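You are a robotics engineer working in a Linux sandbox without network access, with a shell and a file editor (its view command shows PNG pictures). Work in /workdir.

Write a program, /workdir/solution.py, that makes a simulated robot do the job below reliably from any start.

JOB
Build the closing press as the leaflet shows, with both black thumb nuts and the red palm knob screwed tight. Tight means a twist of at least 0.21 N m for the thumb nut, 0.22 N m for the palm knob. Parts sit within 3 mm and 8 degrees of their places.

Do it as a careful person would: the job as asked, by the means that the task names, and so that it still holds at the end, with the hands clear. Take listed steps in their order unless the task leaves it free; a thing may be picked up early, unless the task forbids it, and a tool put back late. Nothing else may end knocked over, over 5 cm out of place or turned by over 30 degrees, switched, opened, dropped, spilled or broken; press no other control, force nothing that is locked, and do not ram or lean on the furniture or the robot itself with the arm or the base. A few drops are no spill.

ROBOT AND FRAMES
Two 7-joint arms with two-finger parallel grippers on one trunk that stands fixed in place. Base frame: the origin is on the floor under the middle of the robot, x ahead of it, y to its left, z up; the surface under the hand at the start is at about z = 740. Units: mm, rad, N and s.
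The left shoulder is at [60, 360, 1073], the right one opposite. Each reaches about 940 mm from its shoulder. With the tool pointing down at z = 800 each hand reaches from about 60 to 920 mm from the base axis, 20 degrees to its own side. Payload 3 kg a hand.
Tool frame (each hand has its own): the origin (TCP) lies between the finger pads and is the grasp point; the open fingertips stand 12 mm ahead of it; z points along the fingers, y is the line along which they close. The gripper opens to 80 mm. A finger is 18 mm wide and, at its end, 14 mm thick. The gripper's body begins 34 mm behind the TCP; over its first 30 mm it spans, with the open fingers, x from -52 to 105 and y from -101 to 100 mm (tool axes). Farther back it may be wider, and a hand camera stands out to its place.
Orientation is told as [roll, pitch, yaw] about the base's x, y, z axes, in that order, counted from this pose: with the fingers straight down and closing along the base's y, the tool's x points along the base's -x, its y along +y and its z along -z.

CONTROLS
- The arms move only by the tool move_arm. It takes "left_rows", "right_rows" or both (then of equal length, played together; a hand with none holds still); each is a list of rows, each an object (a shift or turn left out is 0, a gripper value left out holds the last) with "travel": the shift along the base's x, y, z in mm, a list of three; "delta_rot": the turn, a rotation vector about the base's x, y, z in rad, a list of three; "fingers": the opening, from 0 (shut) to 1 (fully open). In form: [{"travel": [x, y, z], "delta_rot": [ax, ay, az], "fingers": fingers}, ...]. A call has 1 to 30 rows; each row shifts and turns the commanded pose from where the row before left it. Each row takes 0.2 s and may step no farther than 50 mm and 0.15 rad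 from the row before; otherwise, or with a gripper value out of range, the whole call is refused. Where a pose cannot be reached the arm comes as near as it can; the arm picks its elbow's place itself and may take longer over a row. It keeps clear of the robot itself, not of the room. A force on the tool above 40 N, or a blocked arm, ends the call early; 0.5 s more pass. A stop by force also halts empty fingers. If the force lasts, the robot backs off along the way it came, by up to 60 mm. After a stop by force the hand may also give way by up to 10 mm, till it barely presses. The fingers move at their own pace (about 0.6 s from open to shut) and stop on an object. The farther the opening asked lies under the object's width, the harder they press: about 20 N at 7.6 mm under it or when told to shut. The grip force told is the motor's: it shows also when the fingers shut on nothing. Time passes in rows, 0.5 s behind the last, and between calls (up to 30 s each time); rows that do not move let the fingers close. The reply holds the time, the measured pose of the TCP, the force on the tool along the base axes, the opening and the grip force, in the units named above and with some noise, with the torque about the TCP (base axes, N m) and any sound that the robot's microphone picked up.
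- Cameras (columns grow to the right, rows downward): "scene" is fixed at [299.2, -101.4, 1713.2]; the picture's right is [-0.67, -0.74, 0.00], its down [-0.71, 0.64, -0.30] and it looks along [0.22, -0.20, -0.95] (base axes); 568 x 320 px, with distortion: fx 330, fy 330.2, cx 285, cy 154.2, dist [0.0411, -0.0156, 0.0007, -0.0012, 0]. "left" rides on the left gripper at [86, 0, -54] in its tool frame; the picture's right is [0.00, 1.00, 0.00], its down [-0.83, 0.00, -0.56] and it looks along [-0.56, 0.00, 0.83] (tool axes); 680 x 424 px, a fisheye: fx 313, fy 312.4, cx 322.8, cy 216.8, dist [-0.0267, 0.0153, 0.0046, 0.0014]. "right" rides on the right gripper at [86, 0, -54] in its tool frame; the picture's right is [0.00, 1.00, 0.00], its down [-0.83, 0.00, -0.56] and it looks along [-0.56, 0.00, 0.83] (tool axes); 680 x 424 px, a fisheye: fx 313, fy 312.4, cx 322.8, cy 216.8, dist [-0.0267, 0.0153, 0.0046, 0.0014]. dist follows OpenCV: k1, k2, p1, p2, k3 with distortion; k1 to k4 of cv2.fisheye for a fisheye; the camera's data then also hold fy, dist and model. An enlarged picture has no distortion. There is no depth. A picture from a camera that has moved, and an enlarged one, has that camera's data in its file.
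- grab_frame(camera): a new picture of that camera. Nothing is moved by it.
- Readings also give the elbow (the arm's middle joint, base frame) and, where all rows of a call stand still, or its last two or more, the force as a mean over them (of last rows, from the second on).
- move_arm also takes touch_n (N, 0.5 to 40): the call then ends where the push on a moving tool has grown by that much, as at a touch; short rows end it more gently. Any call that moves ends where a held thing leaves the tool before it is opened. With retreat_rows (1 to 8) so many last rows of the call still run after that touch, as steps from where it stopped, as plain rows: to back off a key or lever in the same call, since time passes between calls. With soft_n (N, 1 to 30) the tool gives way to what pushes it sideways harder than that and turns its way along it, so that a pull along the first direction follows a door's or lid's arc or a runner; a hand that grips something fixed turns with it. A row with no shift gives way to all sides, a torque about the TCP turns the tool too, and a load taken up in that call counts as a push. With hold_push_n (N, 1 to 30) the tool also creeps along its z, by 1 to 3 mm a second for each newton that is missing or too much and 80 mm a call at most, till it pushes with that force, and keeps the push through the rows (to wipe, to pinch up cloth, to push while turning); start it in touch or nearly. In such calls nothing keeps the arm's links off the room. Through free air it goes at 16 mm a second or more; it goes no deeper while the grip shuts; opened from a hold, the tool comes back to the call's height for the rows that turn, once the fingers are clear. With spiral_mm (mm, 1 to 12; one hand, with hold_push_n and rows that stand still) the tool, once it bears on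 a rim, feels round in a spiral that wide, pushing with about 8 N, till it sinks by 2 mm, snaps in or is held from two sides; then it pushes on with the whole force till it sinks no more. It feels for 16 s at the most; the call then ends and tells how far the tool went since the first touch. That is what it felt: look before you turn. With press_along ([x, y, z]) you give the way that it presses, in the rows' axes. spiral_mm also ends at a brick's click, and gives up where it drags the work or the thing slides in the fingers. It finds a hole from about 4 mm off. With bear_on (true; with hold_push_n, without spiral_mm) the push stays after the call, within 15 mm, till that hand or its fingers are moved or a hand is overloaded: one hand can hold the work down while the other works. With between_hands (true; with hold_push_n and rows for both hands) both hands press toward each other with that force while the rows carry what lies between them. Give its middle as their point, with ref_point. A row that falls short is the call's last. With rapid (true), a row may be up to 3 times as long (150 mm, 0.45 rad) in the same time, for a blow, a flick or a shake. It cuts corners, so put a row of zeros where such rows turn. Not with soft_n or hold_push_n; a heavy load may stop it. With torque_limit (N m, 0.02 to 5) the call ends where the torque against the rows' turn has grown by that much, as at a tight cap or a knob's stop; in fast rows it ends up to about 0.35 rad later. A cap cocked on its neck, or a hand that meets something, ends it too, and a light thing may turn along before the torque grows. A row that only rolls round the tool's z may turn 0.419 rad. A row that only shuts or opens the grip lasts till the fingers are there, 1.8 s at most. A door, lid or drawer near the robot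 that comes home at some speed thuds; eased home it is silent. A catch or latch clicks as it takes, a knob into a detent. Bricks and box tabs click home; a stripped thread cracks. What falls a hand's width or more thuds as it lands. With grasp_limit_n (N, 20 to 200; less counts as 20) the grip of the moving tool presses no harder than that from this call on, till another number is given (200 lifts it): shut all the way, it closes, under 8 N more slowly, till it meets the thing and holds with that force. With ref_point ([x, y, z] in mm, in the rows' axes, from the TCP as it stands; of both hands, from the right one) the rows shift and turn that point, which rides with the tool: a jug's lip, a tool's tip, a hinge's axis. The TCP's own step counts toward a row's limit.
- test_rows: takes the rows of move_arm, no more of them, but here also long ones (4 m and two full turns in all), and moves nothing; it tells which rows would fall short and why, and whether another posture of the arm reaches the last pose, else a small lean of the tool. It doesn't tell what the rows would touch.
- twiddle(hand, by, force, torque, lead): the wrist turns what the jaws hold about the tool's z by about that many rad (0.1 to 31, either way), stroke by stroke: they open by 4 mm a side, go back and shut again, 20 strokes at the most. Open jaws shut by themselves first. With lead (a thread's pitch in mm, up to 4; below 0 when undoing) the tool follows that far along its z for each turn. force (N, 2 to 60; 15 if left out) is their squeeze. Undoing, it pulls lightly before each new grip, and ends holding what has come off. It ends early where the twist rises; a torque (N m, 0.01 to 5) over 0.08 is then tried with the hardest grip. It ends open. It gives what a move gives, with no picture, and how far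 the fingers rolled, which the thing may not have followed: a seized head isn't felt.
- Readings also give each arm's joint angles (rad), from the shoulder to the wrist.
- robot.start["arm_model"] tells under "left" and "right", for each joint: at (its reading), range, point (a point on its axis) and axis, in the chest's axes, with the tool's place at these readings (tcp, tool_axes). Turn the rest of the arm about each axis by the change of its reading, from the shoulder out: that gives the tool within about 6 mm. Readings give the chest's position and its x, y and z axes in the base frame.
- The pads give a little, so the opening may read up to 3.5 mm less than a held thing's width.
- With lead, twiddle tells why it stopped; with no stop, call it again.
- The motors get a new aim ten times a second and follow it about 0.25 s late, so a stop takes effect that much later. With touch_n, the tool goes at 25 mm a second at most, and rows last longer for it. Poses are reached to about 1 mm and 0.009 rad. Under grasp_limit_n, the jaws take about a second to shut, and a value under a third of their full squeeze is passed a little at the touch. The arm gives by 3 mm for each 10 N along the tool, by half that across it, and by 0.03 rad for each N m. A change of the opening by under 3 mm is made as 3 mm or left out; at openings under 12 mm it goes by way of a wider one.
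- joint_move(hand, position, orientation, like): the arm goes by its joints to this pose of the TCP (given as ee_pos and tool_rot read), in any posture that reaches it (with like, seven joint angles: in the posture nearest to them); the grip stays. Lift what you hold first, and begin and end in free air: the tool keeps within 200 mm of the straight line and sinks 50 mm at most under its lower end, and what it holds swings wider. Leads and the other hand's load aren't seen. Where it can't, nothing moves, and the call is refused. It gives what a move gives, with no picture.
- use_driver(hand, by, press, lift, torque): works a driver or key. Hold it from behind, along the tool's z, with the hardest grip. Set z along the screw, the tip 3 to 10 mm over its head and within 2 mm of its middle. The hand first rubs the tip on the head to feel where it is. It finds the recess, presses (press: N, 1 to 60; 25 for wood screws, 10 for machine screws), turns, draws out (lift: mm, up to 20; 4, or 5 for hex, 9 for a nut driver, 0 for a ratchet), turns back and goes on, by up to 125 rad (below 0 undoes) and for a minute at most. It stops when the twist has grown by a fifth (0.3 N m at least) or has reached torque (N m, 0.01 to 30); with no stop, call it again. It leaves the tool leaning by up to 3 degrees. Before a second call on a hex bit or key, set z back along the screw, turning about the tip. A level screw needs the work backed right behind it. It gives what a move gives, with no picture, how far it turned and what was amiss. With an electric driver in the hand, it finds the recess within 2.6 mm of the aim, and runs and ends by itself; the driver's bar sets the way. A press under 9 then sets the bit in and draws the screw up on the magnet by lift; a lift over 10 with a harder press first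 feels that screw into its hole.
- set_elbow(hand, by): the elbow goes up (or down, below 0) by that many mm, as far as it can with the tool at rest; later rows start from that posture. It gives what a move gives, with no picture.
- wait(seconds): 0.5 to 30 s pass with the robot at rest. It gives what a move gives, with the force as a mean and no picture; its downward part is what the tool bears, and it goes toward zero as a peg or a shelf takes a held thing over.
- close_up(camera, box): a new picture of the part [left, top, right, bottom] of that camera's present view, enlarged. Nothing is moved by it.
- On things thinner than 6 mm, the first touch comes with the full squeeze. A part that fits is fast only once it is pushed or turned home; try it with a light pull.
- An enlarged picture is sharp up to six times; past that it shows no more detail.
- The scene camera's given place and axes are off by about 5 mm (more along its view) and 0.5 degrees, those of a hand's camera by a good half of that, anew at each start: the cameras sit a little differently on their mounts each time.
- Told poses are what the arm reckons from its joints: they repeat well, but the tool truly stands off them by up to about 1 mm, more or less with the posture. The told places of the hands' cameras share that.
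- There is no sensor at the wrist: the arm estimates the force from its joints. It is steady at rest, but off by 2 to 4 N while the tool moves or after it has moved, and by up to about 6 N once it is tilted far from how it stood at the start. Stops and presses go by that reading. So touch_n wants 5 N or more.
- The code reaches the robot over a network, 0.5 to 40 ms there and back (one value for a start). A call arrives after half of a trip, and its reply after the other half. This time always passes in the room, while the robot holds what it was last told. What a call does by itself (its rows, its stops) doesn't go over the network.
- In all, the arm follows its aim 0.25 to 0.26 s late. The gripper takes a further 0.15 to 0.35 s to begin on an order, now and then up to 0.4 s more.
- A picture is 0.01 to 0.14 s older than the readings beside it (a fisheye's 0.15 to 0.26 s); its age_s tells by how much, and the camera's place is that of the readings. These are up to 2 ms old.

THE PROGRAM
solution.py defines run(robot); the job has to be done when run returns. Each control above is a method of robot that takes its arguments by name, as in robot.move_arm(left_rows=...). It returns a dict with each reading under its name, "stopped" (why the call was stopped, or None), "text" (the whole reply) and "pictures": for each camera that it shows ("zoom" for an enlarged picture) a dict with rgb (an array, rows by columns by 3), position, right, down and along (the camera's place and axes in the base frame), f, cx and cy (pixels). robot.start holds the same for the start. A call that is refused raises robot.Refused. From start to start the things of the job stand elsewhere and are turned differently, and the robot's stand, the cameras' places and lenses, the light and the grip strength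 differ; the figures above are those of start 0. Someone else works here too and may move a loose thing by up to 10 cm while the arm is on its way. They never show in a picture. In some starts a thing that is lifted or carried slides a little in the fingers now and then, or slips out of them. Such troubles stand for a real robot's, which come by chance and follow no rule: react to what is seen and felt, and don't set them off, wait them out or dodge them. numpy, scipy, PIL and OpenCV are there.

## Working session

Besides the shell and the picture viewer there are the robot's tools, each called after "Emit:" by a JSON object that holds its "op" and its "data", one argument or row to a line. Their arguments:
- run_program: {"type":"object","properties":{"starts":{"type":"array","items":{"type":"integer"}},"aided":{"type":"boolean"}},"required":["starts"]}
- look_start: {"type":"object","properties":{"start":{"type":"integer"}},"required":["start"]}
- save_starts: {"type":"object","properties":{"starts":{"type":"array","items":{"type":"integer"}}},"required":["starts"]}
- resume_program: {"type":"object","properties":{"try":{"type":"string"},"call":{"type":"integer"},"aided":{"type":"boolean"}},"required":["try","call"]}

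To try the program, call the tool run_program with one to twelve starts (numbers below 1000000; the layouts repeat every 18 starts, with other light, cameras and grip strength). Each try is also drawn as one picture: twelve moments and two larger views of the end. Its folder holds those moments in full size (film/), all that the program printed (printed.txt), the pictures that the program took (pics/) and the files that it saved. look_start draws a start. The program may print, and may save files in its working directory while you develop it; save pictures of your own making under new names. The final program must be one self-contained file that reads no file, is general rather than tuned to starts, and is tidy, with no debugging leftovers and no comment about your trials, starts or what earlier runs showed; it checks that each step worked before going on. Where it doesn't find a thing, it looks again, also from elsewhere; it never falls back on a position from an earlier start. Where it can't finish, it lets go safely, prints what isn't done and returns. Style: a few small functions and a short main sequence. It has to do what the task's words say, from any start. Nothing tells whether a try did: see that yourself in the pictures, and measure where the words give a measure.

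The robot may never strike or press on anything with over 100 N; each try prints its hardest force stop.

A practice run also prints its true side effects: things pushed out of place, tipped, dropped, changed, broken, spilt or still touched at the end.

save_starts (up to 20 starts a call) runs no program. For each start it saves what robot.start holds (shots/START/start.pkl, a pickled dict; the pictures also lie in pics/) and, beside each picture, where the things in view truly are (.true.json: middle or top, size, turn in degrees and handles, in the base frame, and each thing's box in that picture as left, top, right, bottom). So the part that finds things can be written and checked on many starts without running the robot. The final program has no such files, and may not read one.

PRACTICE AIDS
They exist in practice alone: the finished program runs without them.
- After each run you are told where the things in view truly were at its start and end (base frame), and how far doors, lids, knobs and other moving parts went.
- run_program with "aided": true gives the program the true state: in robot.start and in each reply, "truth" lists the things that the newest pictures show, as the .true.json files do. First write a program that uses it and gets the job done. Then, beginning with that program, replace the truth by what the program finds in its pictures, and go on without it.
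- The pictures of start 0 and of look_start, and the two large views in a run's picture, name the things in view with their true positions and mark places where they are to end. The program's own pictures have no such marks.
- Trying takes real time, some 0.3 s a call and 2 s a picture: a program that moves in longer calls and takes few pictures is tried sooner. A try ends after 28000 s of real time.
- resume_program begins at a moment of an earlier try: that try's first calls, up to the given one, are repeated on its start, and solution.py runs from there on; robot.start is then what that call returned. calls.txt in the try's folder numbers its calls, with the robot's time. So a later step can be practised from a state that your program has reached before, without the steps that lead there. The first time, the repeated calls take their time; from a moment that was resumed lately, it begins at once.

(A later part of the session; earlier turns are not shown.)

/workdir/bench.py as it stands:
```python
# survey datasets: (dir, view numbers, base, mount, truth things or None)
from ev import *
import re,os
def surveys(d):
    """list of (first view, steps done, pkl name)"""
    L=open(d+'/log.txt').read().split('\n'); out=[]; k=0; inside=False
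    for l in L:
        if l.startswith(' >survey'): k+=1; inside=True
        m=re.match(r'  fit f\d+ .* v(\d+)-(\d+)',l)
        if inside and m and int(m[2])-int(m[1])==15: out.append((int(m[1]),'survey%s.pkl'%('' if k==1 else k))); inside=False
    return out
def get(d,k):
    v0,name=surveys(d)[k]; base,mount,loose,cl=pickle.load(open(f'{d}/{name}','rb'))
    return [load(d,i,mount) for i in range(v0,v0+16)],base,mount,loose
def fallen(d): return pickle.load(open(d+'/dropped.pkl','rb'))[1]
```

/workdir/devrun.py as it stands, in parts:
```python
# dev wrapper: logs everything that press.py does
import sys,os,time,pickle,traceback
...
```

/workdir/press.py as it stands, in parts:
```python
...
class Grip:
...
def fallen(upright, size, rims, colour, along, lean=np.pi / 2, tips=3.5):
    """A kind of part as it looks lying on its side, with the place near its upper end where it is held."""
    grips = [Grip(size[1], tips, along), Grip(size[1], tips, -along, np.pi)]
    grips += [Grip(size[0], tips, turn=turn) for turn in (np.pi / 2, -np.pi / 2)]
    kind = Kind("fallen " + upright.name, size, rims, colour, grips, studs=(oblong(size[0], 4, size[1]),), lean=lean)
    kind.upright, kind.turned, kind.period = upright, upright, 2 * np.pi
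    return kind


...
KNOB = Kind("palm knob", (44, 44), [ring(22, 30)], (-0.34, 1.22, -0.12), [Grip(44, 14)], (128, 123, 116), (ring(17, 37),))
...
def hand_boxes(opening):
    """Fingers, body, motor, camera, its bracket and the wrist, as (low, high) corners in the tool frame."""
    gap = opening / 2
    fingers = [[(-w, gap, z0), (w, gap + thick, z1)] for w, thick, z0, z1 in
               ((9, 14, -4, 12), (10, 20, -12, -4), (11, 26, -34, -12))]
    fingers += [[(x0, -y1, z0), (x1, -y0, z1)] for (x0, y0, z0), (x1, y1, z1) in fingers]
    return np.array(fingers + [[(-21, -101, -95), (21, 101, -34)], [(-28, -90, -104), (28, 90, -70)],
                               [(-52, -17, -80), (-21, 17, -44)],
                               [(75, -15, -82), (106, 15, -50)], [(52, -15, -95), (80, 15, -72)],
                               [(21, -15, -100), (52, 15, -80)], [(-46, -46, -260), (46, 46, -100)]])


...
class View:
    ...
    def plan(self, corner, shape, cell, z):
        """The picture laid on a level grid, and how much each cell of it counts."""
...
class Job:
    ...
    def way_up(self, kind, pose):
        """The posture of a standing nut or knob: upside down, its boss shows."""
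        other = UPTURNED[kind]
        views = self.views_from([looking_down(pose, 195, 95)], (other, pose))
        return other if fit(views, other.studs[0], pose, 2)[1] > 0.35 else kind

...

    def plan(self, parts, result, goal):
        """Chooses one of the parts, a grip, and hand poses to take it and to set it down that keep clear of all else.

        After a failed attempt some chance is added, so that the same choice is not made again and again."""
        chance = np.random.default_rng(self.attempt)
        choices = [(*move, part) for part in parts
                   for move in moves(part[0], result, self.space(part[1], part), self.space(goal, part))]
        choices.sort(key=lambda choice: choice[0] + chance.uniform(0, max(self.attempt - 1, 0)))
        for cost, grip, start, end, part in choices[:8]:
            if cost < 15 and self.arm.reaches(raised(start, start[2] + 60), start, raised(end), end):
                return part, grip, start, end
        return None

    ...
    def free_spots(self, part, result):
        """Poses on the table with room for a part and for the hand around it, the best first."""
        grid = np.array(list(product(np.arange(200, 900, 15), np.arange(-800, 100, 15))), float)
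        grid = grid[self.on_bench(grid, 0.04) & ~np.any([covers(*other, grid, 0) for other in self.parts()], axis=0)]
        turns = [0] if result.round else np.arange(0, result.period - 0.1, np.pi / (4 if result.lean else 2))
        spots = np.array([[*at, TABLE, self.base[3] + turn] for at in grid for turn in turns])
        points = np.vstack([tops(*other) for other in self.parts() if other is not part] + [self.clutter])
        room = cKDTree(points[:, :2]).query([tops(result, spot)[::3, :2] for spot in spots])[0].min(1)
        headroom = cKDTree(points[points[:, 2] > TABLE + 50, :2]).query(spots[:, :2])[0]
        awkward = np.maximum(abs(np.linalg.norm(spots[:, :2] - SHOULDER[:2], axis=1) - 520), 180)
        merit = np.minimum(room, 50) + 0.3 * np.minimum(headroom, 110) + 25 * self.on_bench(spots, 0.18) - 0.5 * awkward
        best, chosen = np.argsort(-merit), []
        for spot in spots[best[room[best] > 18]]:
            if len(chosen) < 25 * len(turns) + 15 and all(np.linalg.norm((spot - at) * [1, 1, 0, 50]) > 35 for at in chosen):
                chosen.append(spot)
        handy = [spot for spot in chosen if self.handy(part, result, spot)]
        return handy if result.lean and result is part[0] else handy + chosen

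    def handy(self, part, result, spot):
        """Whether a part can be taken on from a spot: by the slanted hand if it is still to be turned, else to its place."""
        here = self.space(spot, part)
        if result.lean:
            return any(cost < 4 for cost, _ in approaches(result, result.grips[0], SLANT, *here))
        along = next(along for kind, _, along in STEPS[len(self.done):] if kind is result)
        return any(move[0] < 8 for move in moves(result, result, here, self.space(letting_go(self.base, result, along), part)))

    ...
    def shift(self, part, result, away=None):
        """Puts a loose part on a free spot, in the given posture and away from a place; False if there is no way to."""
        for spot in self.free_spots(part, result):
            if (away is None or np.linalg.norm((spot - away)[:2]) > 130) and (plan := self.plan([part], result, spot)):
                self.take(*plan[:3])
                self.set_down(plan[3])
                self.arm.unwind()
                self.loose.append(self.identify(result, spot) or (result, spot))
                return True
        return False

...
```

View /workdir/pics/t.png

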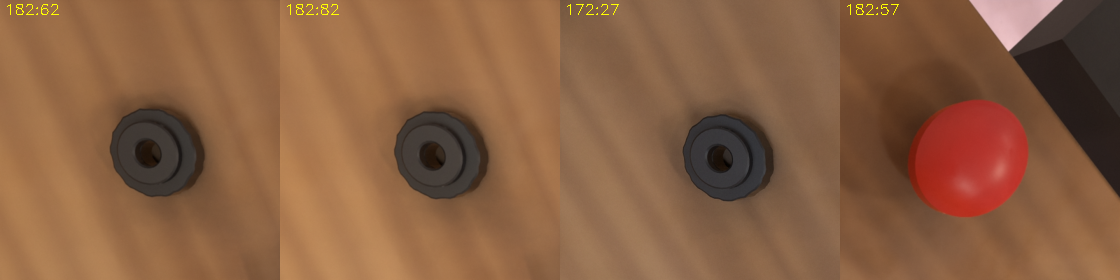

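```bash
cd /workdir && python - <<'E'
s=open('press.py').read()
def rep(a,b):
    global s
    assert s.count(a)==1,(s.count(a),a)
    s=s.replace(a,b)
rep('''    grips += [Grip(size[0], tips, turn=turn) for turn in (np.pi / 2, -np.pi / 2)]
''','''    if upright is not KNOB:  # its dome would shoot out of a grip on its ends
        grips += [Grip(size[0], tips, turn=turn) for turn in (np.pi / 2, -np.pi / 2)]
''')
rep('''[(-28, -90, -104), (28, 90, -70)],
                               [(-52, -17, -80), (-21, 17, -44)],
''','''[(-28, -90, -104), (28, 90, -70)],
                               [(-36, -85, -165), (36, 85, -104)], [(-52, -17, -80), (-21, 17, -44)],
''')
rep('''pose, 2)[1] > 0.35 else kind''','''pose, 2)[1] > 0.3 else kind''')
rep('''    def plan(self, parts, result, goal):''','''    def plan(self, parts, result, goal, limit=15):''')
rep('''            if cost < 15 and self''','''            if cost < limit and self''')
rep('''        for spot in self.free_spots(part, result):
            if (away is None or np.linalg.norm((spot - away)[:2]) > 130) and (plan := self.plan([part], result, spot)):
''','''        handy, others = self.free_spots(part, result)
        for limit, spot in [*product((7, 15), handy), *product((7, 15), others)]:
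            if (away is None or np.linalg.norm((spot - away)[:2]) > 130) and (plan := self.plan([part], result, spot, limit)):
''')
rep('''        handy = [spot for spot in chosen if self.handy(part, result, spot)]
        return handy if result.lean and result is part[0] else handy + chosen
''','''        handy = np.array([self.handy(part, result, spot) for spot in chosen], bool)
        return np.array(chosen)[handy], () if result.lean and result is part[0] else np.array(chosen)[~handy]
''')
rep('''        """Poses on the table with room for a part and for the hand around it, the best first."""''',
'''        """Poses on the table with room for a part and for the hand around it, the best first: handy ones, and others."""''')
open('press.py','w').write(s)
E
(python simplan.py 0 1 2 3 4 5 6 7 8 > sp_a.txt & python simplan.py 9 10 11 12 13 14 15 16 17 > sp_b.txt; wait); cat sp_a.txt sp_b.txt | cut -c1-330;  (timeout 200 python simup.py 20 21 22 23 24 25 > su_a.txt & timeout 200 python simup.py 26 27 28 29 30 31 > su_b.txt; wait); cat su_a.txt su_b.txt; awk 'length>130' press.py | cut -c1-60
```

```text
0 23s nest g0 t0.45 room 16/10 str 0.0/0.0; MOVE lock nest t0.00 str0.0; to t0.00 str0.0; nut g0 t-0.30 room 15/13 str 0.0/0.1
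1 21s 
2 28s MOVE die block t0.60 str0.3; to t0.60 str0.0; nest g0 t0.00 room 16/7 str 0.0/0.7; spring g0 t0.45 room 10/5 str 0.0/0.0; spring g0 t0.60 room 21/6 str 0.1/0.0; plate g1 t0.00 room 36/40 str 0.0/0.0; knob g0 t0.45 room 60/99 str 0.5/0.0
3 21s spring g0 t0.45 room 37/5 str 0.0/0.0; plate g3 t0.00 room 22/48 str 0.0/0.0
4 22s MOVE lock nest t0.00 str0.0; to t0.00 str0.0; nest g0 t0.30 room 19/10 str 0.0/0.0
5 23s plate g3 t0.00 room 26/48 str 0.0/0.0
6 25s plate g3 t0.00 room 34/48 str 0.0/0.0; nut g0 t-0.30 room 9/13 str 0.0/0.0
7 22s nest g0 t0.00 room 29/7 str 1.1/0.0; plate g3 t0.00 room 23/48 str 0.0/0.0; bar g1 t0.00 room 27/15 str 0.0/0.0
8 22s MOVE lock nest t0.00 str0.0; to t0.00 str0.0; plate g1 t0.00 room 37/40 str 0.0/0.0
9 25s plate g3 t0.00 room 42/48 str 0.0/0.0; bar g1 t0.00 room 42/15 str 0.0/0.0
10 26s block g1 t0.45 room 12/4 str 0.0/0.0; pin g0 t0.30 room 15/7 str 0.0/0.0; nest g0 t0.45 room 71/10 str 0.6/0.0; MOVE lock nest t-0.30 str0.5; to t-0.30 str0.0; plate g3 t0.00 room 21/48 str 0.0/0.0; punch g0 t0.45 room 51/7 str 0.0/0.0
11 25s pin g0 t0.45 room 63/7 str 0.0/0.0; nest g0 t0.45 room 11/10 str 0.0/0.0; plate g1 t0.00 room 48/40 str 0.0/0.0; punch g0 t0.30 room 15/7 str 0.0/0.0; bar g1 t0.00 room 32/15 str 0.0/0.0
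12 25s block g1 t0.45 room 82/4 str 0.0/0.0; spring g0 t-0.30 room 59/4 str 0.8/0.0; bar g1 t0.00 room 41/15 str 0.0/0.0
13 20s nest g0 t0.45 room 10/10 str 0.3/0.0; plate g3 t0.00 room 12/48 str 0.0/0.0; nut g0 t-0.30 room 18/13 str 0.2/0.0
14 21s nest g0 t0.30 room 22/10 str 0.0/0.0; plate g3 t0.00 room 24/48 str 0.0/0.0
15 20s nest g0 t0.30 room 7/10 str 0.0/0.0; plate g3 t0.00 room 21/48 str 0.0/0.0
16 21s MOVE lock nest t0.60 str0.0; to t0.60 str0.0; plate g4 t0.00 room 20/55 str 0.0/0.0
17 17s nest g0 t0.45 room 15/10 str 0.0/0.0; spring g0 t0.30 room 22/4 str 0.0/0.0
20 120s U0.0>0.0F0.5>0.0F0.0>0.0 | F0.0>0.6 | U0.0>0.0F0.0>0.0F0.3>0.0F0.0>0.0 | F0.7>0.0F0.0>0.0
26 112s U0.0>0.0F0.0>0.0F0.8>0.5 | F1.1>0.0 | U0.0>1.0F0.0>0.0 | F0.0>0.0F1.2>0.0
27 75s U0.0>0.0F0.8>0.4 | F0.7>0.4 | U0.0>0.0F1.1>0.0 | F0.0>0.0F0.9>0.0
    good, visible = ((normals.T * share) @ normals for share
```

```bash
cd /workdir && python -m pyflakes press.py 2>/dev/null; cp press.py solution.py; cp press.py press_024.py; grep -n "open(\|import " solution.py
```

```text
6:from contextlib import suppress
7:from dataclasses import dataclass, replace
8:from itertools import product
10:import cv2
11:import numpy as np
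12:from scipy import ndimage
13:from scipy.linalg import eigvalsh
14:from scipy.optimize import least_squares
15:from scipy.spatial import Delaunay, cKDTree
16:from scipy.spatial.transform import Rotation
```

Emit:
{"op": "run_program", "data": {
  "starts": [190,191,192,193,194,195,196,197,198,199]
}}

```text
start 190: the program ran to its end; ended at 1428 s after 790 calls; force stops 0; side effects: none; picture: runs/024_start190/film.png
truly, at the start (base frame, mm): press base middle [471.0, -328.0, 796.0], turned -87.0 degrees; die block middle [315.0, -284.0, 748.0], turned 30.0 degrees; ram plate middle [570.0, -390.0, 762.0], turned -87.0 degrees; keeper bar middle [347.0, -621.0, 745.0], turned 124.0 degrees; lock nest middle [265.0, -193.0, 753.0], turned -63.0 degrees; locating pin middle [337.0, -381.0, 759.0], turned -11.0 degrees; punch middle [428.0, -128.0, 762.0], turned -60.0 degrees; stop collar middle [537.0, -117.0, 754.0], turned 34.0 degrees; return spring middle [483.0, -160.0, 758.0], turned -47.0 degrees; lock nest middle [296.0, -494.0, 753.0], turned 176.0 degrees; locating pin middle [600.0, -226.0, 759.0], turned 61.0 degrees; punch middle [285.0, -455.0, 762.0], turned 25.0 degrees; stop collar middle [587.0, -61.0, 754.0], turned 74.0 degrees; return spring middle [382.0, -402.0, 758.0], turned 2.0 degrees; thumb nut middle [522.0, -613.0, 748.0], turned -69.0 degrees; thumb nut middle [441.0, -488.0, 748.0], turned 74.0 degrees
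truly, at the end (base frame, mm): press base middle [471.0, -328.0, 796.0], turned -87.0 degrees; die block middle [470.0, -329.0, 768.0], turned 93.0 degrees; ram plate middle [570.0, -390.0, 762.0], turned -87.0 degrees; keeper bar middle [347.0, -621.0, 745.0], turned 124.0 degrees; lock nest middle [471.0, -347.0, 773.0], turned -87.0 degrees; locating pin middle [468.0, -284.0, 769.0], turned -73.0 degrees; punch middle [428.0, -128.0, 762.0], turned -60.0 degrees; stop collar middle [475.0, -408.0, 774.0], turned 11.0 degrees; return spring middle [519.0, -194.0, 750.0], turned -117.0 degrees; lock nest middle [470.0, -311.0, 773.0], turned 93.0 degrees; locating pin middle [472.0, -374.0, 769.0], turned 91.0 degrees; punch middle [285.0, -455.0, 762.0], turned 25.0 degrees; stop collar middle [467.0, -248.0, 774.0], turned 31.0 degrees; return spring middle [475.0, -407.0, 806.0], turned 2.0 degrees; thumb nut middle [522.0, -613.0, 748.0], turned -69.0 degrees; thumb nut middle [441.0, -488.0, 748.0], turned 74.0 degrees
Looking again: the locating pin is not in the fingers.
Looking again: the lock nest is no longer where it was.
Looking again: the return spring is not in the fingers.
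Looking again: the return spring cannot be reached.
Looking again: the return spring cannot be reached.
Looking again: the return spring cannot be reached.
Looking again: the return spring cannot be reached.
Looking again: the return spring cannot be reached.
Looking again: the return spring cannot be reached.
Looking again: the return spring cannot be reached.
Looking again: the return spring cannot be reached.
Stopped: the return spring could not be built in. Not done: return spring, ram plate, thumb nut, thumb nut, punch, punch, keeper bar, palm knob.

start 191: the program ran to its end; ended at 1144 s after 447 calls; force stops 0; side effects: none; picture: runs/024_start191/film.png
truly, at the start (base frame, mm): press base middle [524.0, -319.0, 796.0], turned 82.0 degrees; die block middle [402.0, -283.0, 748.0], turned 83.0 degrees; ram plate middle [686.0, -310.0, 762.0], turned -99.0 degrees; keeper bar middle [427.0, -484.0, 745.0], turned -32.0 degrees; lock nest middle [461.0, -66.0, 753.0], turned 25.0 degrees; locating pin middle [651.0, -77.0, 759.0], turned -11.0 degrees; punch middle [610.0, -249.0, 762.0], turned 135.0 degrees; stop collar middle [666.0, -154.0, 754.0], turned 23.0 degrees; return spring middle [415.0, -610.0, 758.0], turned -151.0 degrees; lock nest middle [593.0, -172.0, 753.0], turned -122.0 degrees; locating pin middle [346.0, -441.0, 759.0], turned 0.0 degrees; punch middle [367.0, -197.0, 762.0], turned -104.0 degrees; stop collar middle [549.0, -496.0, 754.0], turned 56.0 degrees; return spring middle [645.0, -536.0, 758.0], turned 65.0 degrees; thumb nut middle [667.0, -601.0, 748.0], turned -171.0 degrees; thumb nut middle [691.0, -447.0, 748.0], turned 15.0 degrees
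truly, at the end (base frame, mm): press base middle [523.0, -319.0, 796.0], turned 82.0 degrees; die block middle [523.0, -319.0, 768.0], turned 82.0 degrees; ram plate middle [524.0, -319.0, 846.0], turned -98.0 degrees; keeper bar middle [523.0, -319.0, 851.0], turned -98.0 degrees; lock nest middle [526.0, -301.0, 773.0], turned -98.0 degrees; locating pin middle [517.0, -363.0, 769.0], turned -11.0 degrees; punch middle [526.0, -301.0, 824.0], turned 171.0 degrees; stop collar middle [534.0, -240.0, 774.0], turned 22.0 degrees; return spring middle [511.0, -398.0, 806.0], turned -152.0 degrees; lock nest middle [521.0, -336.0, 773.0], turned -98.0 degrees; locating pin middle [530.0, -274.0, 769.0], turned -59.0 degrees; punch middle [521.0, -337.0, 824.0], turned -52.0 degrees; stop collar middle [511.0, -399.0, 774.0], turned 55.0 degrees; return spring middle [534.0, -240.0, 806.0], turned 65.0 degrees; thumb nut middle [511.0, -398.0, 844.0], turned 107.0 degrees; thumb nut middle [534.0, -240.0, 844.0], turned 5.0 degrees
The thumb nut is tightened to 0.45 N m.
The thumb nut is tightened to 0.45 N m.
The palm knob is tightened to 0.45 N m.
The press is built.

start 192: the program ran to its end; ended at 1149 s after 448 calls; force stops 0; side effects: none; picture: runs/024_start192/film.png
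truly, at the start (base frame, mm): press base middle [595.0, -390.0, 796.0], turned -90.0 degrees; die block middle [406.0, -185.0, 748.0], turned 87.0 degrees; ram plate middle [723.0, -516.0, 762.0], turned -120.0 degrees; keeper bar middle [484.0, -500.0, 745.0], turned -78.0 degrees; lock nest middle [774.0, -190.0, 753.0], turned 23.0 degrees; locating pin middle [658.0, -218.0, 759.0], turned 65.0 degrees; punch middle [592.0, -241.0, 762.0], turned -125.0 degrees; stop collar middle [657.0, -109.0, 754.0], turned 14.0 degrees; return spring middle [833.0, -665.0, 758.0], turned 139.0 degrees; lock nest middle [674.0, -170.0, 753.0], turned 49.0 degrees; locating pin middle [716.0, -165.0, 759.0], turned -59.0 degrees; punch middle [505.0, -380.0, 762.0], turned -100.0 degrees; stop collar middle [739.0, -281.0, 754.0], turned 174.0 degrees; return spring middle [614.0, -586.0, 758.0], turned -7.0 degrees; thumb nut middle [673.0, -348.0, 748.0], turned -12.0 degrees; thumb nut middle [749.0, -366.0, 748.0], turned 108.0 degrees
truly, at the end (base frame, mm): press base middle [595.0, -390.0, 796.0], turned -90.0 degrees; die block middle [595.0, -390.0, 768.0], turned 90.0 degrees; ram plate middle [595.0, -390.0, 846.0], turned -90.0 degrees; keeper bar middle [595.0, -390.0, 851.0], turned -90.0 degrees; lock nest middle [595.0, -372.0, 773.0], turned -90.0 degrees; locating pin middle [595.0, -435.0, 769.0], turned 106.0 degrees; punch middle [595.0, -372.0, 824.0], turned -100.0 degrees; stop collar middle [594.0, -310.0, 774.0], turned -37.0 degrees; return spring middle [595.0, -310.0, 806.0], turned -152.0 degrees; lock nest middle [596.0, -408.0, 773.0], turned 90.0 degrees; locating pin middle [595.0, -345.0, 769.0], turned -178.0 degrees; punch middle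 [595.0, -408.0, 824.0], turned -32.0 degrees; stop collar middle [595.0, -470.0, 774.0], turned 174.0 degrees; return spring middle [595.0, -469.0, 806.0], turned -8.0 degrees; thumb nut middle [595.0, -310.0, 844.0], turned -154.0 degrees; thumb nut middle [595.0, -470.0, 844.0], turned 97.0 degrees
The thumb nut is tightened to 0.45 N m.
The thumb nut is tightened to 0.45 N m.
The palm knob is tightened to 0.45 N m.
The press is built.

start 193: the program ran to its end; ended at 1128 s after 449 calls; force stops 0; side effects: none; picture: runs/024_start193/film.png
truly, at the start (base frame, mm): press base middle [683.0, -418.0, 796.0], turned -90.0 degrees; die block middle [547.0, -346.0, 748.0], turned -111.0 degrees; ram plate middle [780.0, -372.0, 762.0], turned -90.0 degrees; keeper bar middle [561.0, -505.0, 745.0], turned 3.0 degrees; lock nest middle [723.0, -244.0, 753.0], turned -12.0 degrees; locating pin middle [659.0, -276.0, 759.0], turned -158.0 degrees; punch middle [683.0, -242.0, 762.0], turned 140.0 degrees; stop collar middle [468.0, -239.0, 754.0], turned 31.0 degrees; return spring middle [433.0, -490.0, 758.0], turned -70.0 degrees; lock nest middle [672.0, -199.0, 753.0], turned 88.0 degrees; locating pin middle [557.0, -433.0, 759.0], turned 4.0 degrees; punch middle [460.0, -296.0, 762.0], turned 27.0 degrees; stop collar middle [571.0, -104.0, 754.0], turned 23.0 degrees; return spring middle [733.0, -634.0, 758.0], turned -80.0 degrees; thumb nut middle [817.0, -631.0, 748.0], turned 28.0 degrees; thumb nut middle [491.0, -584.0, 748.0], turned -59.0 degrees
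truly, at the end (base frame, mm): press base middle [682.0, -418.0, 796.0], turned -90.0 degrees; die block middle [682.0, -419.0, 768.0], turned -90.0 degrees; ram plate middle [682.0, -418.0, 846.0], turned -90.0 degrees; keeper bar middle [682.0, -418.0, 851.0], turned 90.0 degrees; lock nest middle [682.0, -401.0, 773.0], turned -90.0 degrees; locating pin middle [682.0, -374.0, 769.0], turned 56.0 degrees; punch middle [682.0, -436.0, 824.0], turned 175.0 degrees; stop collar middle [682.0, -339.0, 774.0], turned 14.0 degrees; return spring middle [682.0, -338.0, 806.0], turned -69.0 degrees; lock nest middle [683.0, -437.0, 773.0], turned 90.0 degrees; locating pin middle [682.0, -464.0, 769.0], turned 28.0 degrees; punch middle [683.0, -400.0, 824.0], turned -24.0 degrees; stop collar middle [683.0, -499.0, 774.0], turned -4.0 degrees; return spring middle [683.0, -498.0, 806.0], turned -80.0 degrees; thumb nut middle [682.0, -338.0, 844.0], turned 55.0 degrees; thumb nut middle [682.0, -498.0, 844.0], turned -84.0 degrees
The thumb nut is tightened to 0.45 N m.
The thumb nut is tightened to 0.45 N m.
The palm knob is tightened to 0.45 N m.
The press is built.

start 194: the program ran to its end; ended at 1241 s after 507 calls; force stops 0; side effects: none; picture: runs/024_start194/film.png
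truly, at the start (base frame, mm): press base middle [544.0, -341.0, 796.0], turned -88.0 degrees; die block middle [381.0, -369.0, 748.0], turned -89.0 degrees; ram plate middle [656.0, -208.0, 762.0], turned -81.0 degrees; keeper bar middle [496.0, -554.0, 745.0], turned -66.0 degrees; lock nest middle [388.0, -267.0, 753.0], turned 179.0 degrees; locating pin middle [536.0, -140.0, 759.0], turned -32.0 degrees; punch middle [594.0, -127.0, 762.0], turned -39.0 degrees; stop collar middle [582.0, -514.0, 754.0], turned -46.0 degrees; return spring middle [702.0, -446.0, 758.0], turned 16.0 degrees; lock nest middle [430.0, -416.0, 753.0], turned 172.0 degrees; locating pin middle [521.0, -490.0, 759.0], turned -57.0 degrees; punch middle [430.0, -233.0, 762.0], turned 50.0 degrees; stop collar middle [369.0, -23.0, 754.0], turned 12.0 degrees; return spring middle [425.0, -532.0, 758.0], turned -170.0 degrees; thumb nut middle [654.0, -357.0, 748.0], turned -35.0 degrees; thumb nut middle [751.0, -602.0, 748.0], turned -4.0 degrees
truly, at the end (base frame, mm): press base middle [544.0, -341.0, 796.0], turned -88.0 degrees; die block middle [544.0, -342.0, 768.0], turned 92.0 degrees; ram plate middle [545.0, -341.0, 846.0], turned -88.0 degrees; keeper bar middle [545.0, -341.0, 851.0], turned -88.0 degrees; lock nest middle [543.0, -323.0, 773.0], turned -89.0 degrees; locating pin middle [545.0, -386.0, 769.0], turned 3.0 degrees; punch middle [546.0, -360.0, 824.0], turned -5.0 degrees; stop collar middle [546.0, -422.0, 774.0], turned -47.0 degrees; return spring middle [547.0, -422.0, 806.0], turned 25.0 degrees; lock nest middle [544.0, -360.0, 773.0], turned -89.0 degrees; locating pin middle [543.0, -297.0, 769.0], turned 176.0 degrees; punch middle [544.0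, -323.0, 824.0], turned 93.0 degrees; stop collar middle [541.0, -262.0, 774.0], turned 10.0 degrees; return spring middle [542.0, -261.0, 806.0], turned -153.0 degrees; thumb nut middle [541.0, -261.0, 844.0], turned -161.0 degrees; thumb nut middle [546.0, -421.0, 844.0], turned -26.0 degrees
Looking again: the stop collar is no longer where it was.
The thumb nut is tightened to 0.45 N m.
The thumb nut is tightened to 0.45 N m.
The palm knob is tightened to 0.45 N m.
The press is built.

start 195: the program ran to its end; ended at 1155 s after 449 calls; force stops 0; side effects: none; picture: runs/024_start195/film.png
truly, at the start (base frame, mm): press base middle [595.0, -340.0, 796.0], turned -90.0 degrees; die block middle [463.0, -338.0, 748.0], turned -3.0 degrees; ram plate middle [696.0, -371.0, 762.0], turned -78.0 degrees; keeper bar middle [514.0, -494.0, 745.0], turned 34.0 degrees; lock nest middle [548.0, -73.0, 753.0], turned 158.0 degrees; locating pin middle [646.0, -167.0, 759.0], turned -91.0 degrees; punch middle [511.0, -279.0, 762.0], turned 129.0 degrees; stop collar middle [636.0, -127.0, 754.0], turned 72.0 degrees; return spring middle [796.0, -341.0, 758.0], turned 65.0 degrees; lock nest middle [461.0, -227.0, 753.0], turned 129.0 degrees; locating pin middle [578.0, -196.0, 759.0], turned -46.0 degrees; punch middle [417.0, -236.0, 762.0], turned 100.0 degrees; stop collar middle [691.0, -108.0, 754.0], turned 24.0 degrees; return spring middle [503.0, -618.0, 758.0], turned -14.0 degrees; thumb nut middle [586.0, -511.0, 748.0], turned 113.0 degrees; thumb nut middle [731.0, -563.0, 748.0], turned -25.0 degrees
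truly, at the end (base frame, mm): press base middle [595.0, -340.0, 796.0], turned -90.0 degrees; die block middle [595.0, -340.0, 768.0], turned 90.0 degrees; ram plate middle [595.0, -341.0, 846.0], turned -91.0 degrees; keeper bar middle [595.0, -341.0, 851.0], turned 89.0 degrees; lock nest middle [595.0, -358.0, 773.0], turned -90.0 degrees; locating pin middle [595.0, -295.0, 769.0], turned 108.0 degrees; punch middle [595.0, -358.0, 824.0], turned -111.0 degrees; stop collar middle [595.0, -260.0, 774.0], turned 62.0 degrees; return spring middle [596.0, -260.0, 806.0], turned 71.0 degrees; lock nest middle [595.0, -322.0, 773.0], turned 90.0 degrees; locating pin middle [595.0, -384.0, 769.0], turned -41.0 degrees; punch middle [595.0, -322.0, 824.0], turned 100.0 degrees; stop collar middle [595.0, -420.0, 774.0], turned 10.0 degrees; return spring middle [595.0, -420.0, 806.0], turned 20.0 degrees; thumb nut middle [594.0, -420.0, 844.0], turned 87.0 degrees; thumb nut middle [595.0, -260.0, 844.0], turned -49.0 degrees
The thumb nut is tightened to 0.45 N m.
The thumb nut is tightened to 0.45 N m.
The palm knob is tightened to 0.45 N m.
The press is built.

start 196: the program ran to its end; ended at 1217 s after 512 calls; force stops 0; side effects: none; picture: runs/024_start196/film.png
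truly, at the start (base frame, mm): press base middle [516.0, -310.0, 796.0], turned -92.0 degrees; die block middle [347.0, -256.0, 748.0], turned -73.0 degrees; ram plate middle [615.0, -290.0, 762.0], turned -88.0 degrees; keeper bar middle [411.0, -381.0, 745.0], turned -157.0 degrees; lock nest middle [319.0, -106.0, 753.0], turned -173.0 degrees; locating pin middle [589.0, -133.0, 759.0], turned -86.0 degrees; punch middle [579.0, -94.0, 762.0], turned -84.0 degrees; stop collar middle [421.0, -230.0, 754.0], turned 53.0 degrees; return spring middle [415.0, -275.0, 758.0], turned -74.0 degrees; lock nest middle [523.0, -154.0, 753.0], turned 69.0 degrees; locating pin middle [636.0, -33.0, 759.0], turned 81.0 degrees; punch middle [432.0, -173.0, 762.0], turned -72.0 degrees; stop collar middle [364.0, -2.0, 754.0], turned -84.0 degrees; return spring middle [433.0, -453.0, 758.0], turned 32.0 degrees; thumb nut middle [610.0, -472.0, 748.0], turned -81.0 degrees; thumb nut middle [428.0, -558.0, 748.0], turned 42.0 degrees
truly, at the end (base frame, mm): press base middle [514.0, -309.0, 796.0], turned -92.0 degrees; die block middle [515.0, -309.0, 768.0], turned 88.0 degrees; ram plate middle [514.0, -310.0, 846.0], turned -92.0 degrees; keeper bar middle [514.0, -309.0, 851.0], turned -92.0 degrees; lock nest middle [514.0, -326.0, 773.0], turned -92.0 degrees; locating pin middle [514.0, -354.0, 769.0], turned -85.0 degrees; punch middle [514.0, -328.0, 824.0], turned -49.0 degrees; stop collar middle [512.0, -390.0, 774.0], turned 61.0 degrees; return spring middle [517.0, -229.0, 806.0], turned -58.0 degrees; lock nest middle [515.0, -291.0, 773.0], turned -92.0 degrees; locating pin middle [516.0, -264.0, 769.0], turned -77.0 degrees; punch middle [514.0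, -292.0, 824.0], turned -3.0 degrees; stop collar middle [516.0, -230.0, 774.0], turned -153.0 degrees; return spring middle [513.0, -389.0, 806.0], turned 32.0 degrees; thumb nut middle [512.0, -389.0, 844.0], turned -78.0 degrees; thumb nut middle [517.0, -229.0, 844.0], turned -21.0 degrees
The thumb nut is tightened to 0.45 N m.
The thumb nut is tightened to 0.45 N m.
Looking again: the keeper bar is no longer where it was.
The palm knob is tightened to 0.45 N m.
The press is built.

start 197: the program ran to its end; ended at 1157 s after 456 calls; force stops 0; side effects: none; picture: runs/024_start197/film.png
truly, at the start (base frame, mm): press base middle [496.0, -312.0, 796.0], turned -88.0 degrees; die block middle [375.0, -360.0, 748.0], turned 81.0 degrees; ram plate middle [623.0, -287.0, 762.0], turned -90.0 degrees; keeper bar middle [649.0, -432.0, 745.0], turned -33.0 degrees; lock nest middle [319.0, -112.0, 753.0], turned 40.0 degrees; locating pin middle [518.0, -64.0, 759.0], turned 115.0 degrees; punch middle [313.0, -24.0, 762.0], turned 140.0 degrees; stop collar middle [668.0, -131.0, 754.0], turned -4.0 degrees; return spring middle [430.0, -456.0, 758.0], turned -147.0 degrees; lock nest middle [641.0, -78.0, 753.0], turned 126.0 degrees; locating pin middle [316.0, -177.0, 759.0], turned -179.0 degrees; punch middle [543.0, -125.0, 762.0], turned 172.0 degrees; stop collar middle [470.0, -165.0, 754.0], turned -131.0 degrees; return spring middle [333.0, -520.0, 758.0], turned 123.0 degrees; thumb nut middle [557.0, -478.0, 748.0], turned 23.0 degrees; thumb nut middle [507.0, -558.0, 748.0], turned -70.0 degrees
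truly, at the end (base frame, mm): press base middle [495.0, -312.0, 796.0], turned -88.0 degrees; die block middle [495.0, -312.0, 768.0], turned -88.0 degrees; ram plate middle [495.0, -311.0, 846.0], turned -89.0 degrees; keeper bar middle [494.0, -312.0, 851.0], turned 92.0 degrees; lock nest middle [495.0, -330.0, 773.0], turned 92.0 degrees; locating pin middle [496.0, -357.0, 769.0], turned 140.0 degrees; punch middle [494.0, -293.0, 824.0], turned -134.0 degrees; stop collar middle [497.0, -392.0, 774.0], turned 13.0 degrees; return spring middle [498.0, -392.0, 806.0], turned -146.0 degrees; lock nest middle [495.0, -294.0, 773.0], turned -88.0 degrees; locating pin middle [494.0, -267.0, 769.0], turned 60.0 degrees; punch middle [495.0, -330.0, 824.0], turned -145.0 degrees; stop collar middle [493.0, -231.0, 774.0], turned -146.0 degrees; return spring middle [493.0, -231.0, 806.0], turned 150.0 degrees; thumb nut middle [493.0, -232.0, 844.0], turned -32.0 degrees; thumb nut middle [497.0, -392.0, 844.0], turned -111.0 degrees
The thumb nut is tightened to 0.45 N m.
The thumb nut is tightened to 0.45 N m.
The palm knob is tightened to 0.45 N m.
The press is built.

start 198: the program ran to its end; ended at 1169 s after 469 calls; force stops 0; side effects: none; picture: runs/024_start198/film.png
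truly, at the start (base frame, mm): press base middle [545.0, -340.0, 796.0], turned -90.0 degrees; die block middle [428.0, -335.0, 748.0], turned -89.0 degrees; ram plate middle [675.0, -393.0, 762.0], turned 68.0 degrees; keeper bar middle [453.0, -503.0, 745.0], turned 58.0 degrees; lock nest middle [607.0, -119.0, 753.0], turned -95.0 degrees; locating pin middle [363.0, -259.0, 759.0], turned 102.0 degrees; punch middle [432.0, -240.0, 762.0], turned -140.0 degrees; stop collar middle [448.0, -55.0, 754.0], turned -39.0 degrees; return spring middle [673.0, -556.0, 758.0], turned 37.0 degrees; lock nest middle [376.0, -212.0, 753.0], turned 76.0 degrees; locating pin middle [377.0, -468.0, 759.0], turned -27.0 degrees; punch middle [644.0, -128.0, 762.0], turned 6.0 degrees; stop collar middle [703.0, -220.0, 754.0], turned -42.0 degrees; return spring middle [368.0, -535.0, 758.0], turned 134.0 degrees; thumb nut middle [552.0, -491.0, 748.0], turned -154.0 degrees; thumb nut middle [592.0, -573.0, 748.0], turned 82.0 degrees
truly, at the end (base frame, mm): press base middle [544.0, -340.0, 796.0], turned -90.0 degrees; die block middle [544.0, -340.0, 768.0], turned -90.0 degrees; ram plate middle [545.0, -340.0, 846.0], turned 90.0 degrees; keeper bar middle [545.0, -340.0, 851.0], turned 90.0 degrees; lock nest middle [543.0, -322.0, 773.0], turned 91.0 degrees; locating pin middle [544.0, -385.0, 769.0], turned 179.0 degrees; punch middle [545.0, -322.0, 824.0], turned -88.0 degrees; stop collar middle [544.0, -261.0, 774.0], turned -70.0 degrees; return spring middle [545.0, -419.0, 806.0], turned 37.0 degrees; lock nest middle [544.0, -358.0, 773.0], turned 90.0 degrees; locating pin middle [544.0, -295.0, 769.0], turned -45.0 degrees; punch middle [545.0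, -358.0, 824.0], turned 38.0 degrees; stop collar middle [544.0, -419.0, 774.0], turned -24.0 degrees; return spring middle [545.0, -261.0, 806.0], turned -176.0 degrees; thumb nut middle [544.0, -260.0, 844.0], turned 173.0 degrees; thumb nut middle [544.0, -420.0, 844.0], turned 58.0 degrees
The thumb nut is tightened to 0.45 N m.
The thumb nut is tightened to 0.45 N m.
The palm knob is tightened to 0.45 N m.
The press is built.

start 199: the program ran to its end; ended at 1164 s after 453 calls; force stops 1, the hardest at 40 N; side effects: none; picture: runs/024_start199/film.png
truly, at the start (base frame, mm): press base middle [495.0, -390.0, 796.0], turned -90.0 degrees; die block middle [375.0, -435.0, 748.0], turned 4.0 degrees; ram plate middle [639.0, -410.0, 762.0], turned -92.0 degrees; keeper bar middle [408.0, -575.0, 745.0], turned -85.0 degrees; lock nest middle [358.0, -342.0, 753.0], turned -179.0 degrees; locating pin middle [400.0, -326.0, 759.0], turned -9.0 degrees; punch middle [331.0, -101.0, 762.0], turned -9.0 degrees; stop collar middle [616.0, -214.0, 754.0], turned 10.0 degrees; return spring middle [507.0, -641.0, 758.0], turned 3.0 degrees; lock nest middle [479.0, -168.0, 753.0], turned 63.0 degrees; locating pin middle [413.0, -106.0, 759.0], turned 37.0 degrees; punch middle [396.0, -290.0, 762.0], turned -67.0 degrees; stop collar middle [504.0, -556.0, 754.0], turned 87.0 degrees; return spring middle [724.0, -578.0, 758.0], turned 68.0 degrees; thumb nut middle [328.0, -295.0, 748.0], turned 155.0 degrees; thumb nut middle [576.0, -543.0, 748.0], turned 57.0 degrees
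truly, at the end (base frame, mm): press base middle [493.0, -391.0, 796.0], turned -90.0 degrees; die block middle [494.0, -390.0, 768.0], turned 90.0 degrees; ram plate middle [493.0, -391.0, 846.0], turned -91.0 degrees; keeper bar middle [493.0, -391.0, 851.0], turned -90.0 degrees; lock nest middle [494.0, -372.0, 773.0], turned -91.0 degrees; locating pin middle [494.0, -345.0, 769.0], turned -146.0 degrees; punch middle [494.0, -373.0, 824.0], turned 60.0 degrees; stop collar middle [495.0, -310.0, 774.0], turned 12.0 degrees; return spring middle [495.0, -310.0, 806.0], turned 14.0 degrees; lock nest middle [494.0, -408.0, 773.0], turned 90.0 degrees; locating pin middle [494.0, -435.0, 769.0], turned 38.0 degrees; punch middle [494.0, -409.0, 824.0], turned -7.0 degrees; stop collar middle [493.0, -470.0, 774.0], turned 86.0 degrees; return spring middle [493.0, -470.0, 806.0], turned 69.0 degrees; thumb nut middle [494.0, -311.0, 844.0], turned 27.0 degrees; thumb nut middle [493.0, -471.0, 844.0], turned 62.0 degrees
The thumb nut is tightened to 0.45 N m.
The thumb nut is tightened to 0.45 N m.
The palm knob is tightened to 0.45 N m.
The press is built.
```

```bash
cd /workdir; cat plain.py | head -40; awk '{print $4}' runs/024_start190/calls.txt | tail -n +300 | uniq -c | awk '{printf "%s×%s ", $1,$2}' | sed 's/1×move_arm 1×grab_frame //g' | cut -c1-2500
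```

```text
# views from a plain run's pics
from bench import *
from itertools import product
CAM=np.array([[0,1,0],[-0.827,0,-0.562],[-0.562,0,0.827]]).T
def names(d,cam): return sorted([f[:-4] for f in glob.glob(f'{d}/pics/*_{cam}.png')],key=lambda f:int(f.split('/')[-1].split('_')[0]))
def num(f): return int(f.split('/')[-1].split('_')[0])
def view(f,mount,opening=40):
    p={k:(np.array(v) if isinstance(v,list) else v) for k,v in json.load(open(f+'.json')).items()}; p['rgb']=cv2.imread(f+'.png')[...,::-1].copy()
    tool=np.array([p[k] for k in('right','down','along')]).T@CAM.T; tcp=p['position']-tool@[86,0,-54]
    c=np.array(list(product((0,.5,1),repeat=3)))
    v=P.View(p,mount,[(lo-1.5+c*(hi-lo+3))@tool.T+tcp for lo,hi in P.hand_boxes(opening)[:6]]); v.n=num(f); return v
def calib(d):
    s=int(d.split('start')[1]); B=[t for t in truth(s) if t['name']=='press base'][0]
    V=[view(f,np.zeros(6),80) for f in names(d,'zoom')[:6]]
    v,q=P.fit(V,P.BASE.edges,np.array([*B['centre'][:2],740,np.radians(B['yaw'])]),8,mount=np.zeros(6)); return v[:4],v[4:],q
def sweeps(d):
    F=[f for f in names(d,'right') if num(f)>0][3:]; return [F[i:i+16] for i in range(0,len(F),16)]
1×close_up 1×move_arm 1×close_up 5×move_arm 1×close_up 1×move_arm 1×close_up 6×move_arm 1×close_up 1×move_arm 1×close_up 1×test_rows 1×move_arm 1×close_up 1×move_arm 1×close_up 5×move_arm 1×close_up 1×move_arm 1×close_up 6×move_arm 1×close_up 1×move_arm 1×close_up 1×test_rows 1×move_arm 1×close_up 1×move_arm 1×close_up 7×move_arm 1×joint_move 1×move_arm 1×close_up 1×move_arm 1×close_up 1×move_arm 1×close_up 1×move_arm 1×close_up 1×move_arm 1×close_up 1×move_arm 1×close_up 1×move_arm 1×close_up 2×move_arm 1×joint_move 1×test_rows 1×move_arm 1×close_up 1×move_arm 1×close_up 5×move_arm 1×close_up 1×move_arm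 1×close_up 6×move_arm 1×close_up 1×move_arm 1×close_up 2×move_arm 1×joint_move 1×move_arm 1×close_up 1×move_arm 1×close_up 1×move_arm 1×close_up 1×move_arm 1×close_up 1×move_arm 1×close_up 1×move_arm 1×close_up 1×move_arm 1×close_up 2×move_arm 1×joint_move 2×move_arm 1×joint_move 1×move_arm 1×close_up 1×move_arm 1×close_up 1×move_arm 1×close_up 1×move_arm 1×close_up 1×move_arm 1×close_up 1×move_arm 1×close_up 1×move_arm 1×close_up 2×move_arm 1×joint_move 2×move_arm 1×joint_move 1×move_arm 1×close_up 1×move_arm 1×close_up 1×move_arm 1×close_up 1×move_arm 1×close_up 1×move_arm 1×close_up 1×move_arm 1×close_up 1×move_arm 1×close_up 2×move_arm 1×joint_move 2×move_arm 1×joint_move 1×move_arm 1×close_up 1×move_arm 1×close_up 1×move_arm 1×close_up 1×move_arm 1×close_up 1×move_arm 1×close_up 1×move_arm 1×close_up 1×move_arm 1×close_up 2×move_arm 1×joint_move 2×move_arm 1×joint_move 1×move_arm 1×close_up 1×move_arm 1×close_up 1×move_arm 1×close_up 1×move_arm 1×close_up 1×move_arm 1×close_up 1×move_arm 1×close_up 1×move_arm 1×close_up 2×move_arm 1×joint_move 2×move_arm 1×joint_move 1×move_arm 1×close_up 1×move_arm 1×close_up 1×move_arm 1×close_up 1×move_arm 1×close_up 1×move_arm 1×close_up 1×move_arm 1×close_up 1×move_arm 1×close_up 2×move_arm 1×joint_move 2×move_arm 1×joint_move 1×move_arm 1×close_up 1×move_arm 1×close_up 1×move_arm 1×close_up 1×move_arm 1×close_up 1×move_arm 1×close_up 1×move_arm 1×close_up 1×move_arm 1×close_up 2×move_arm 1×joint_move 1×move_arm 
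```

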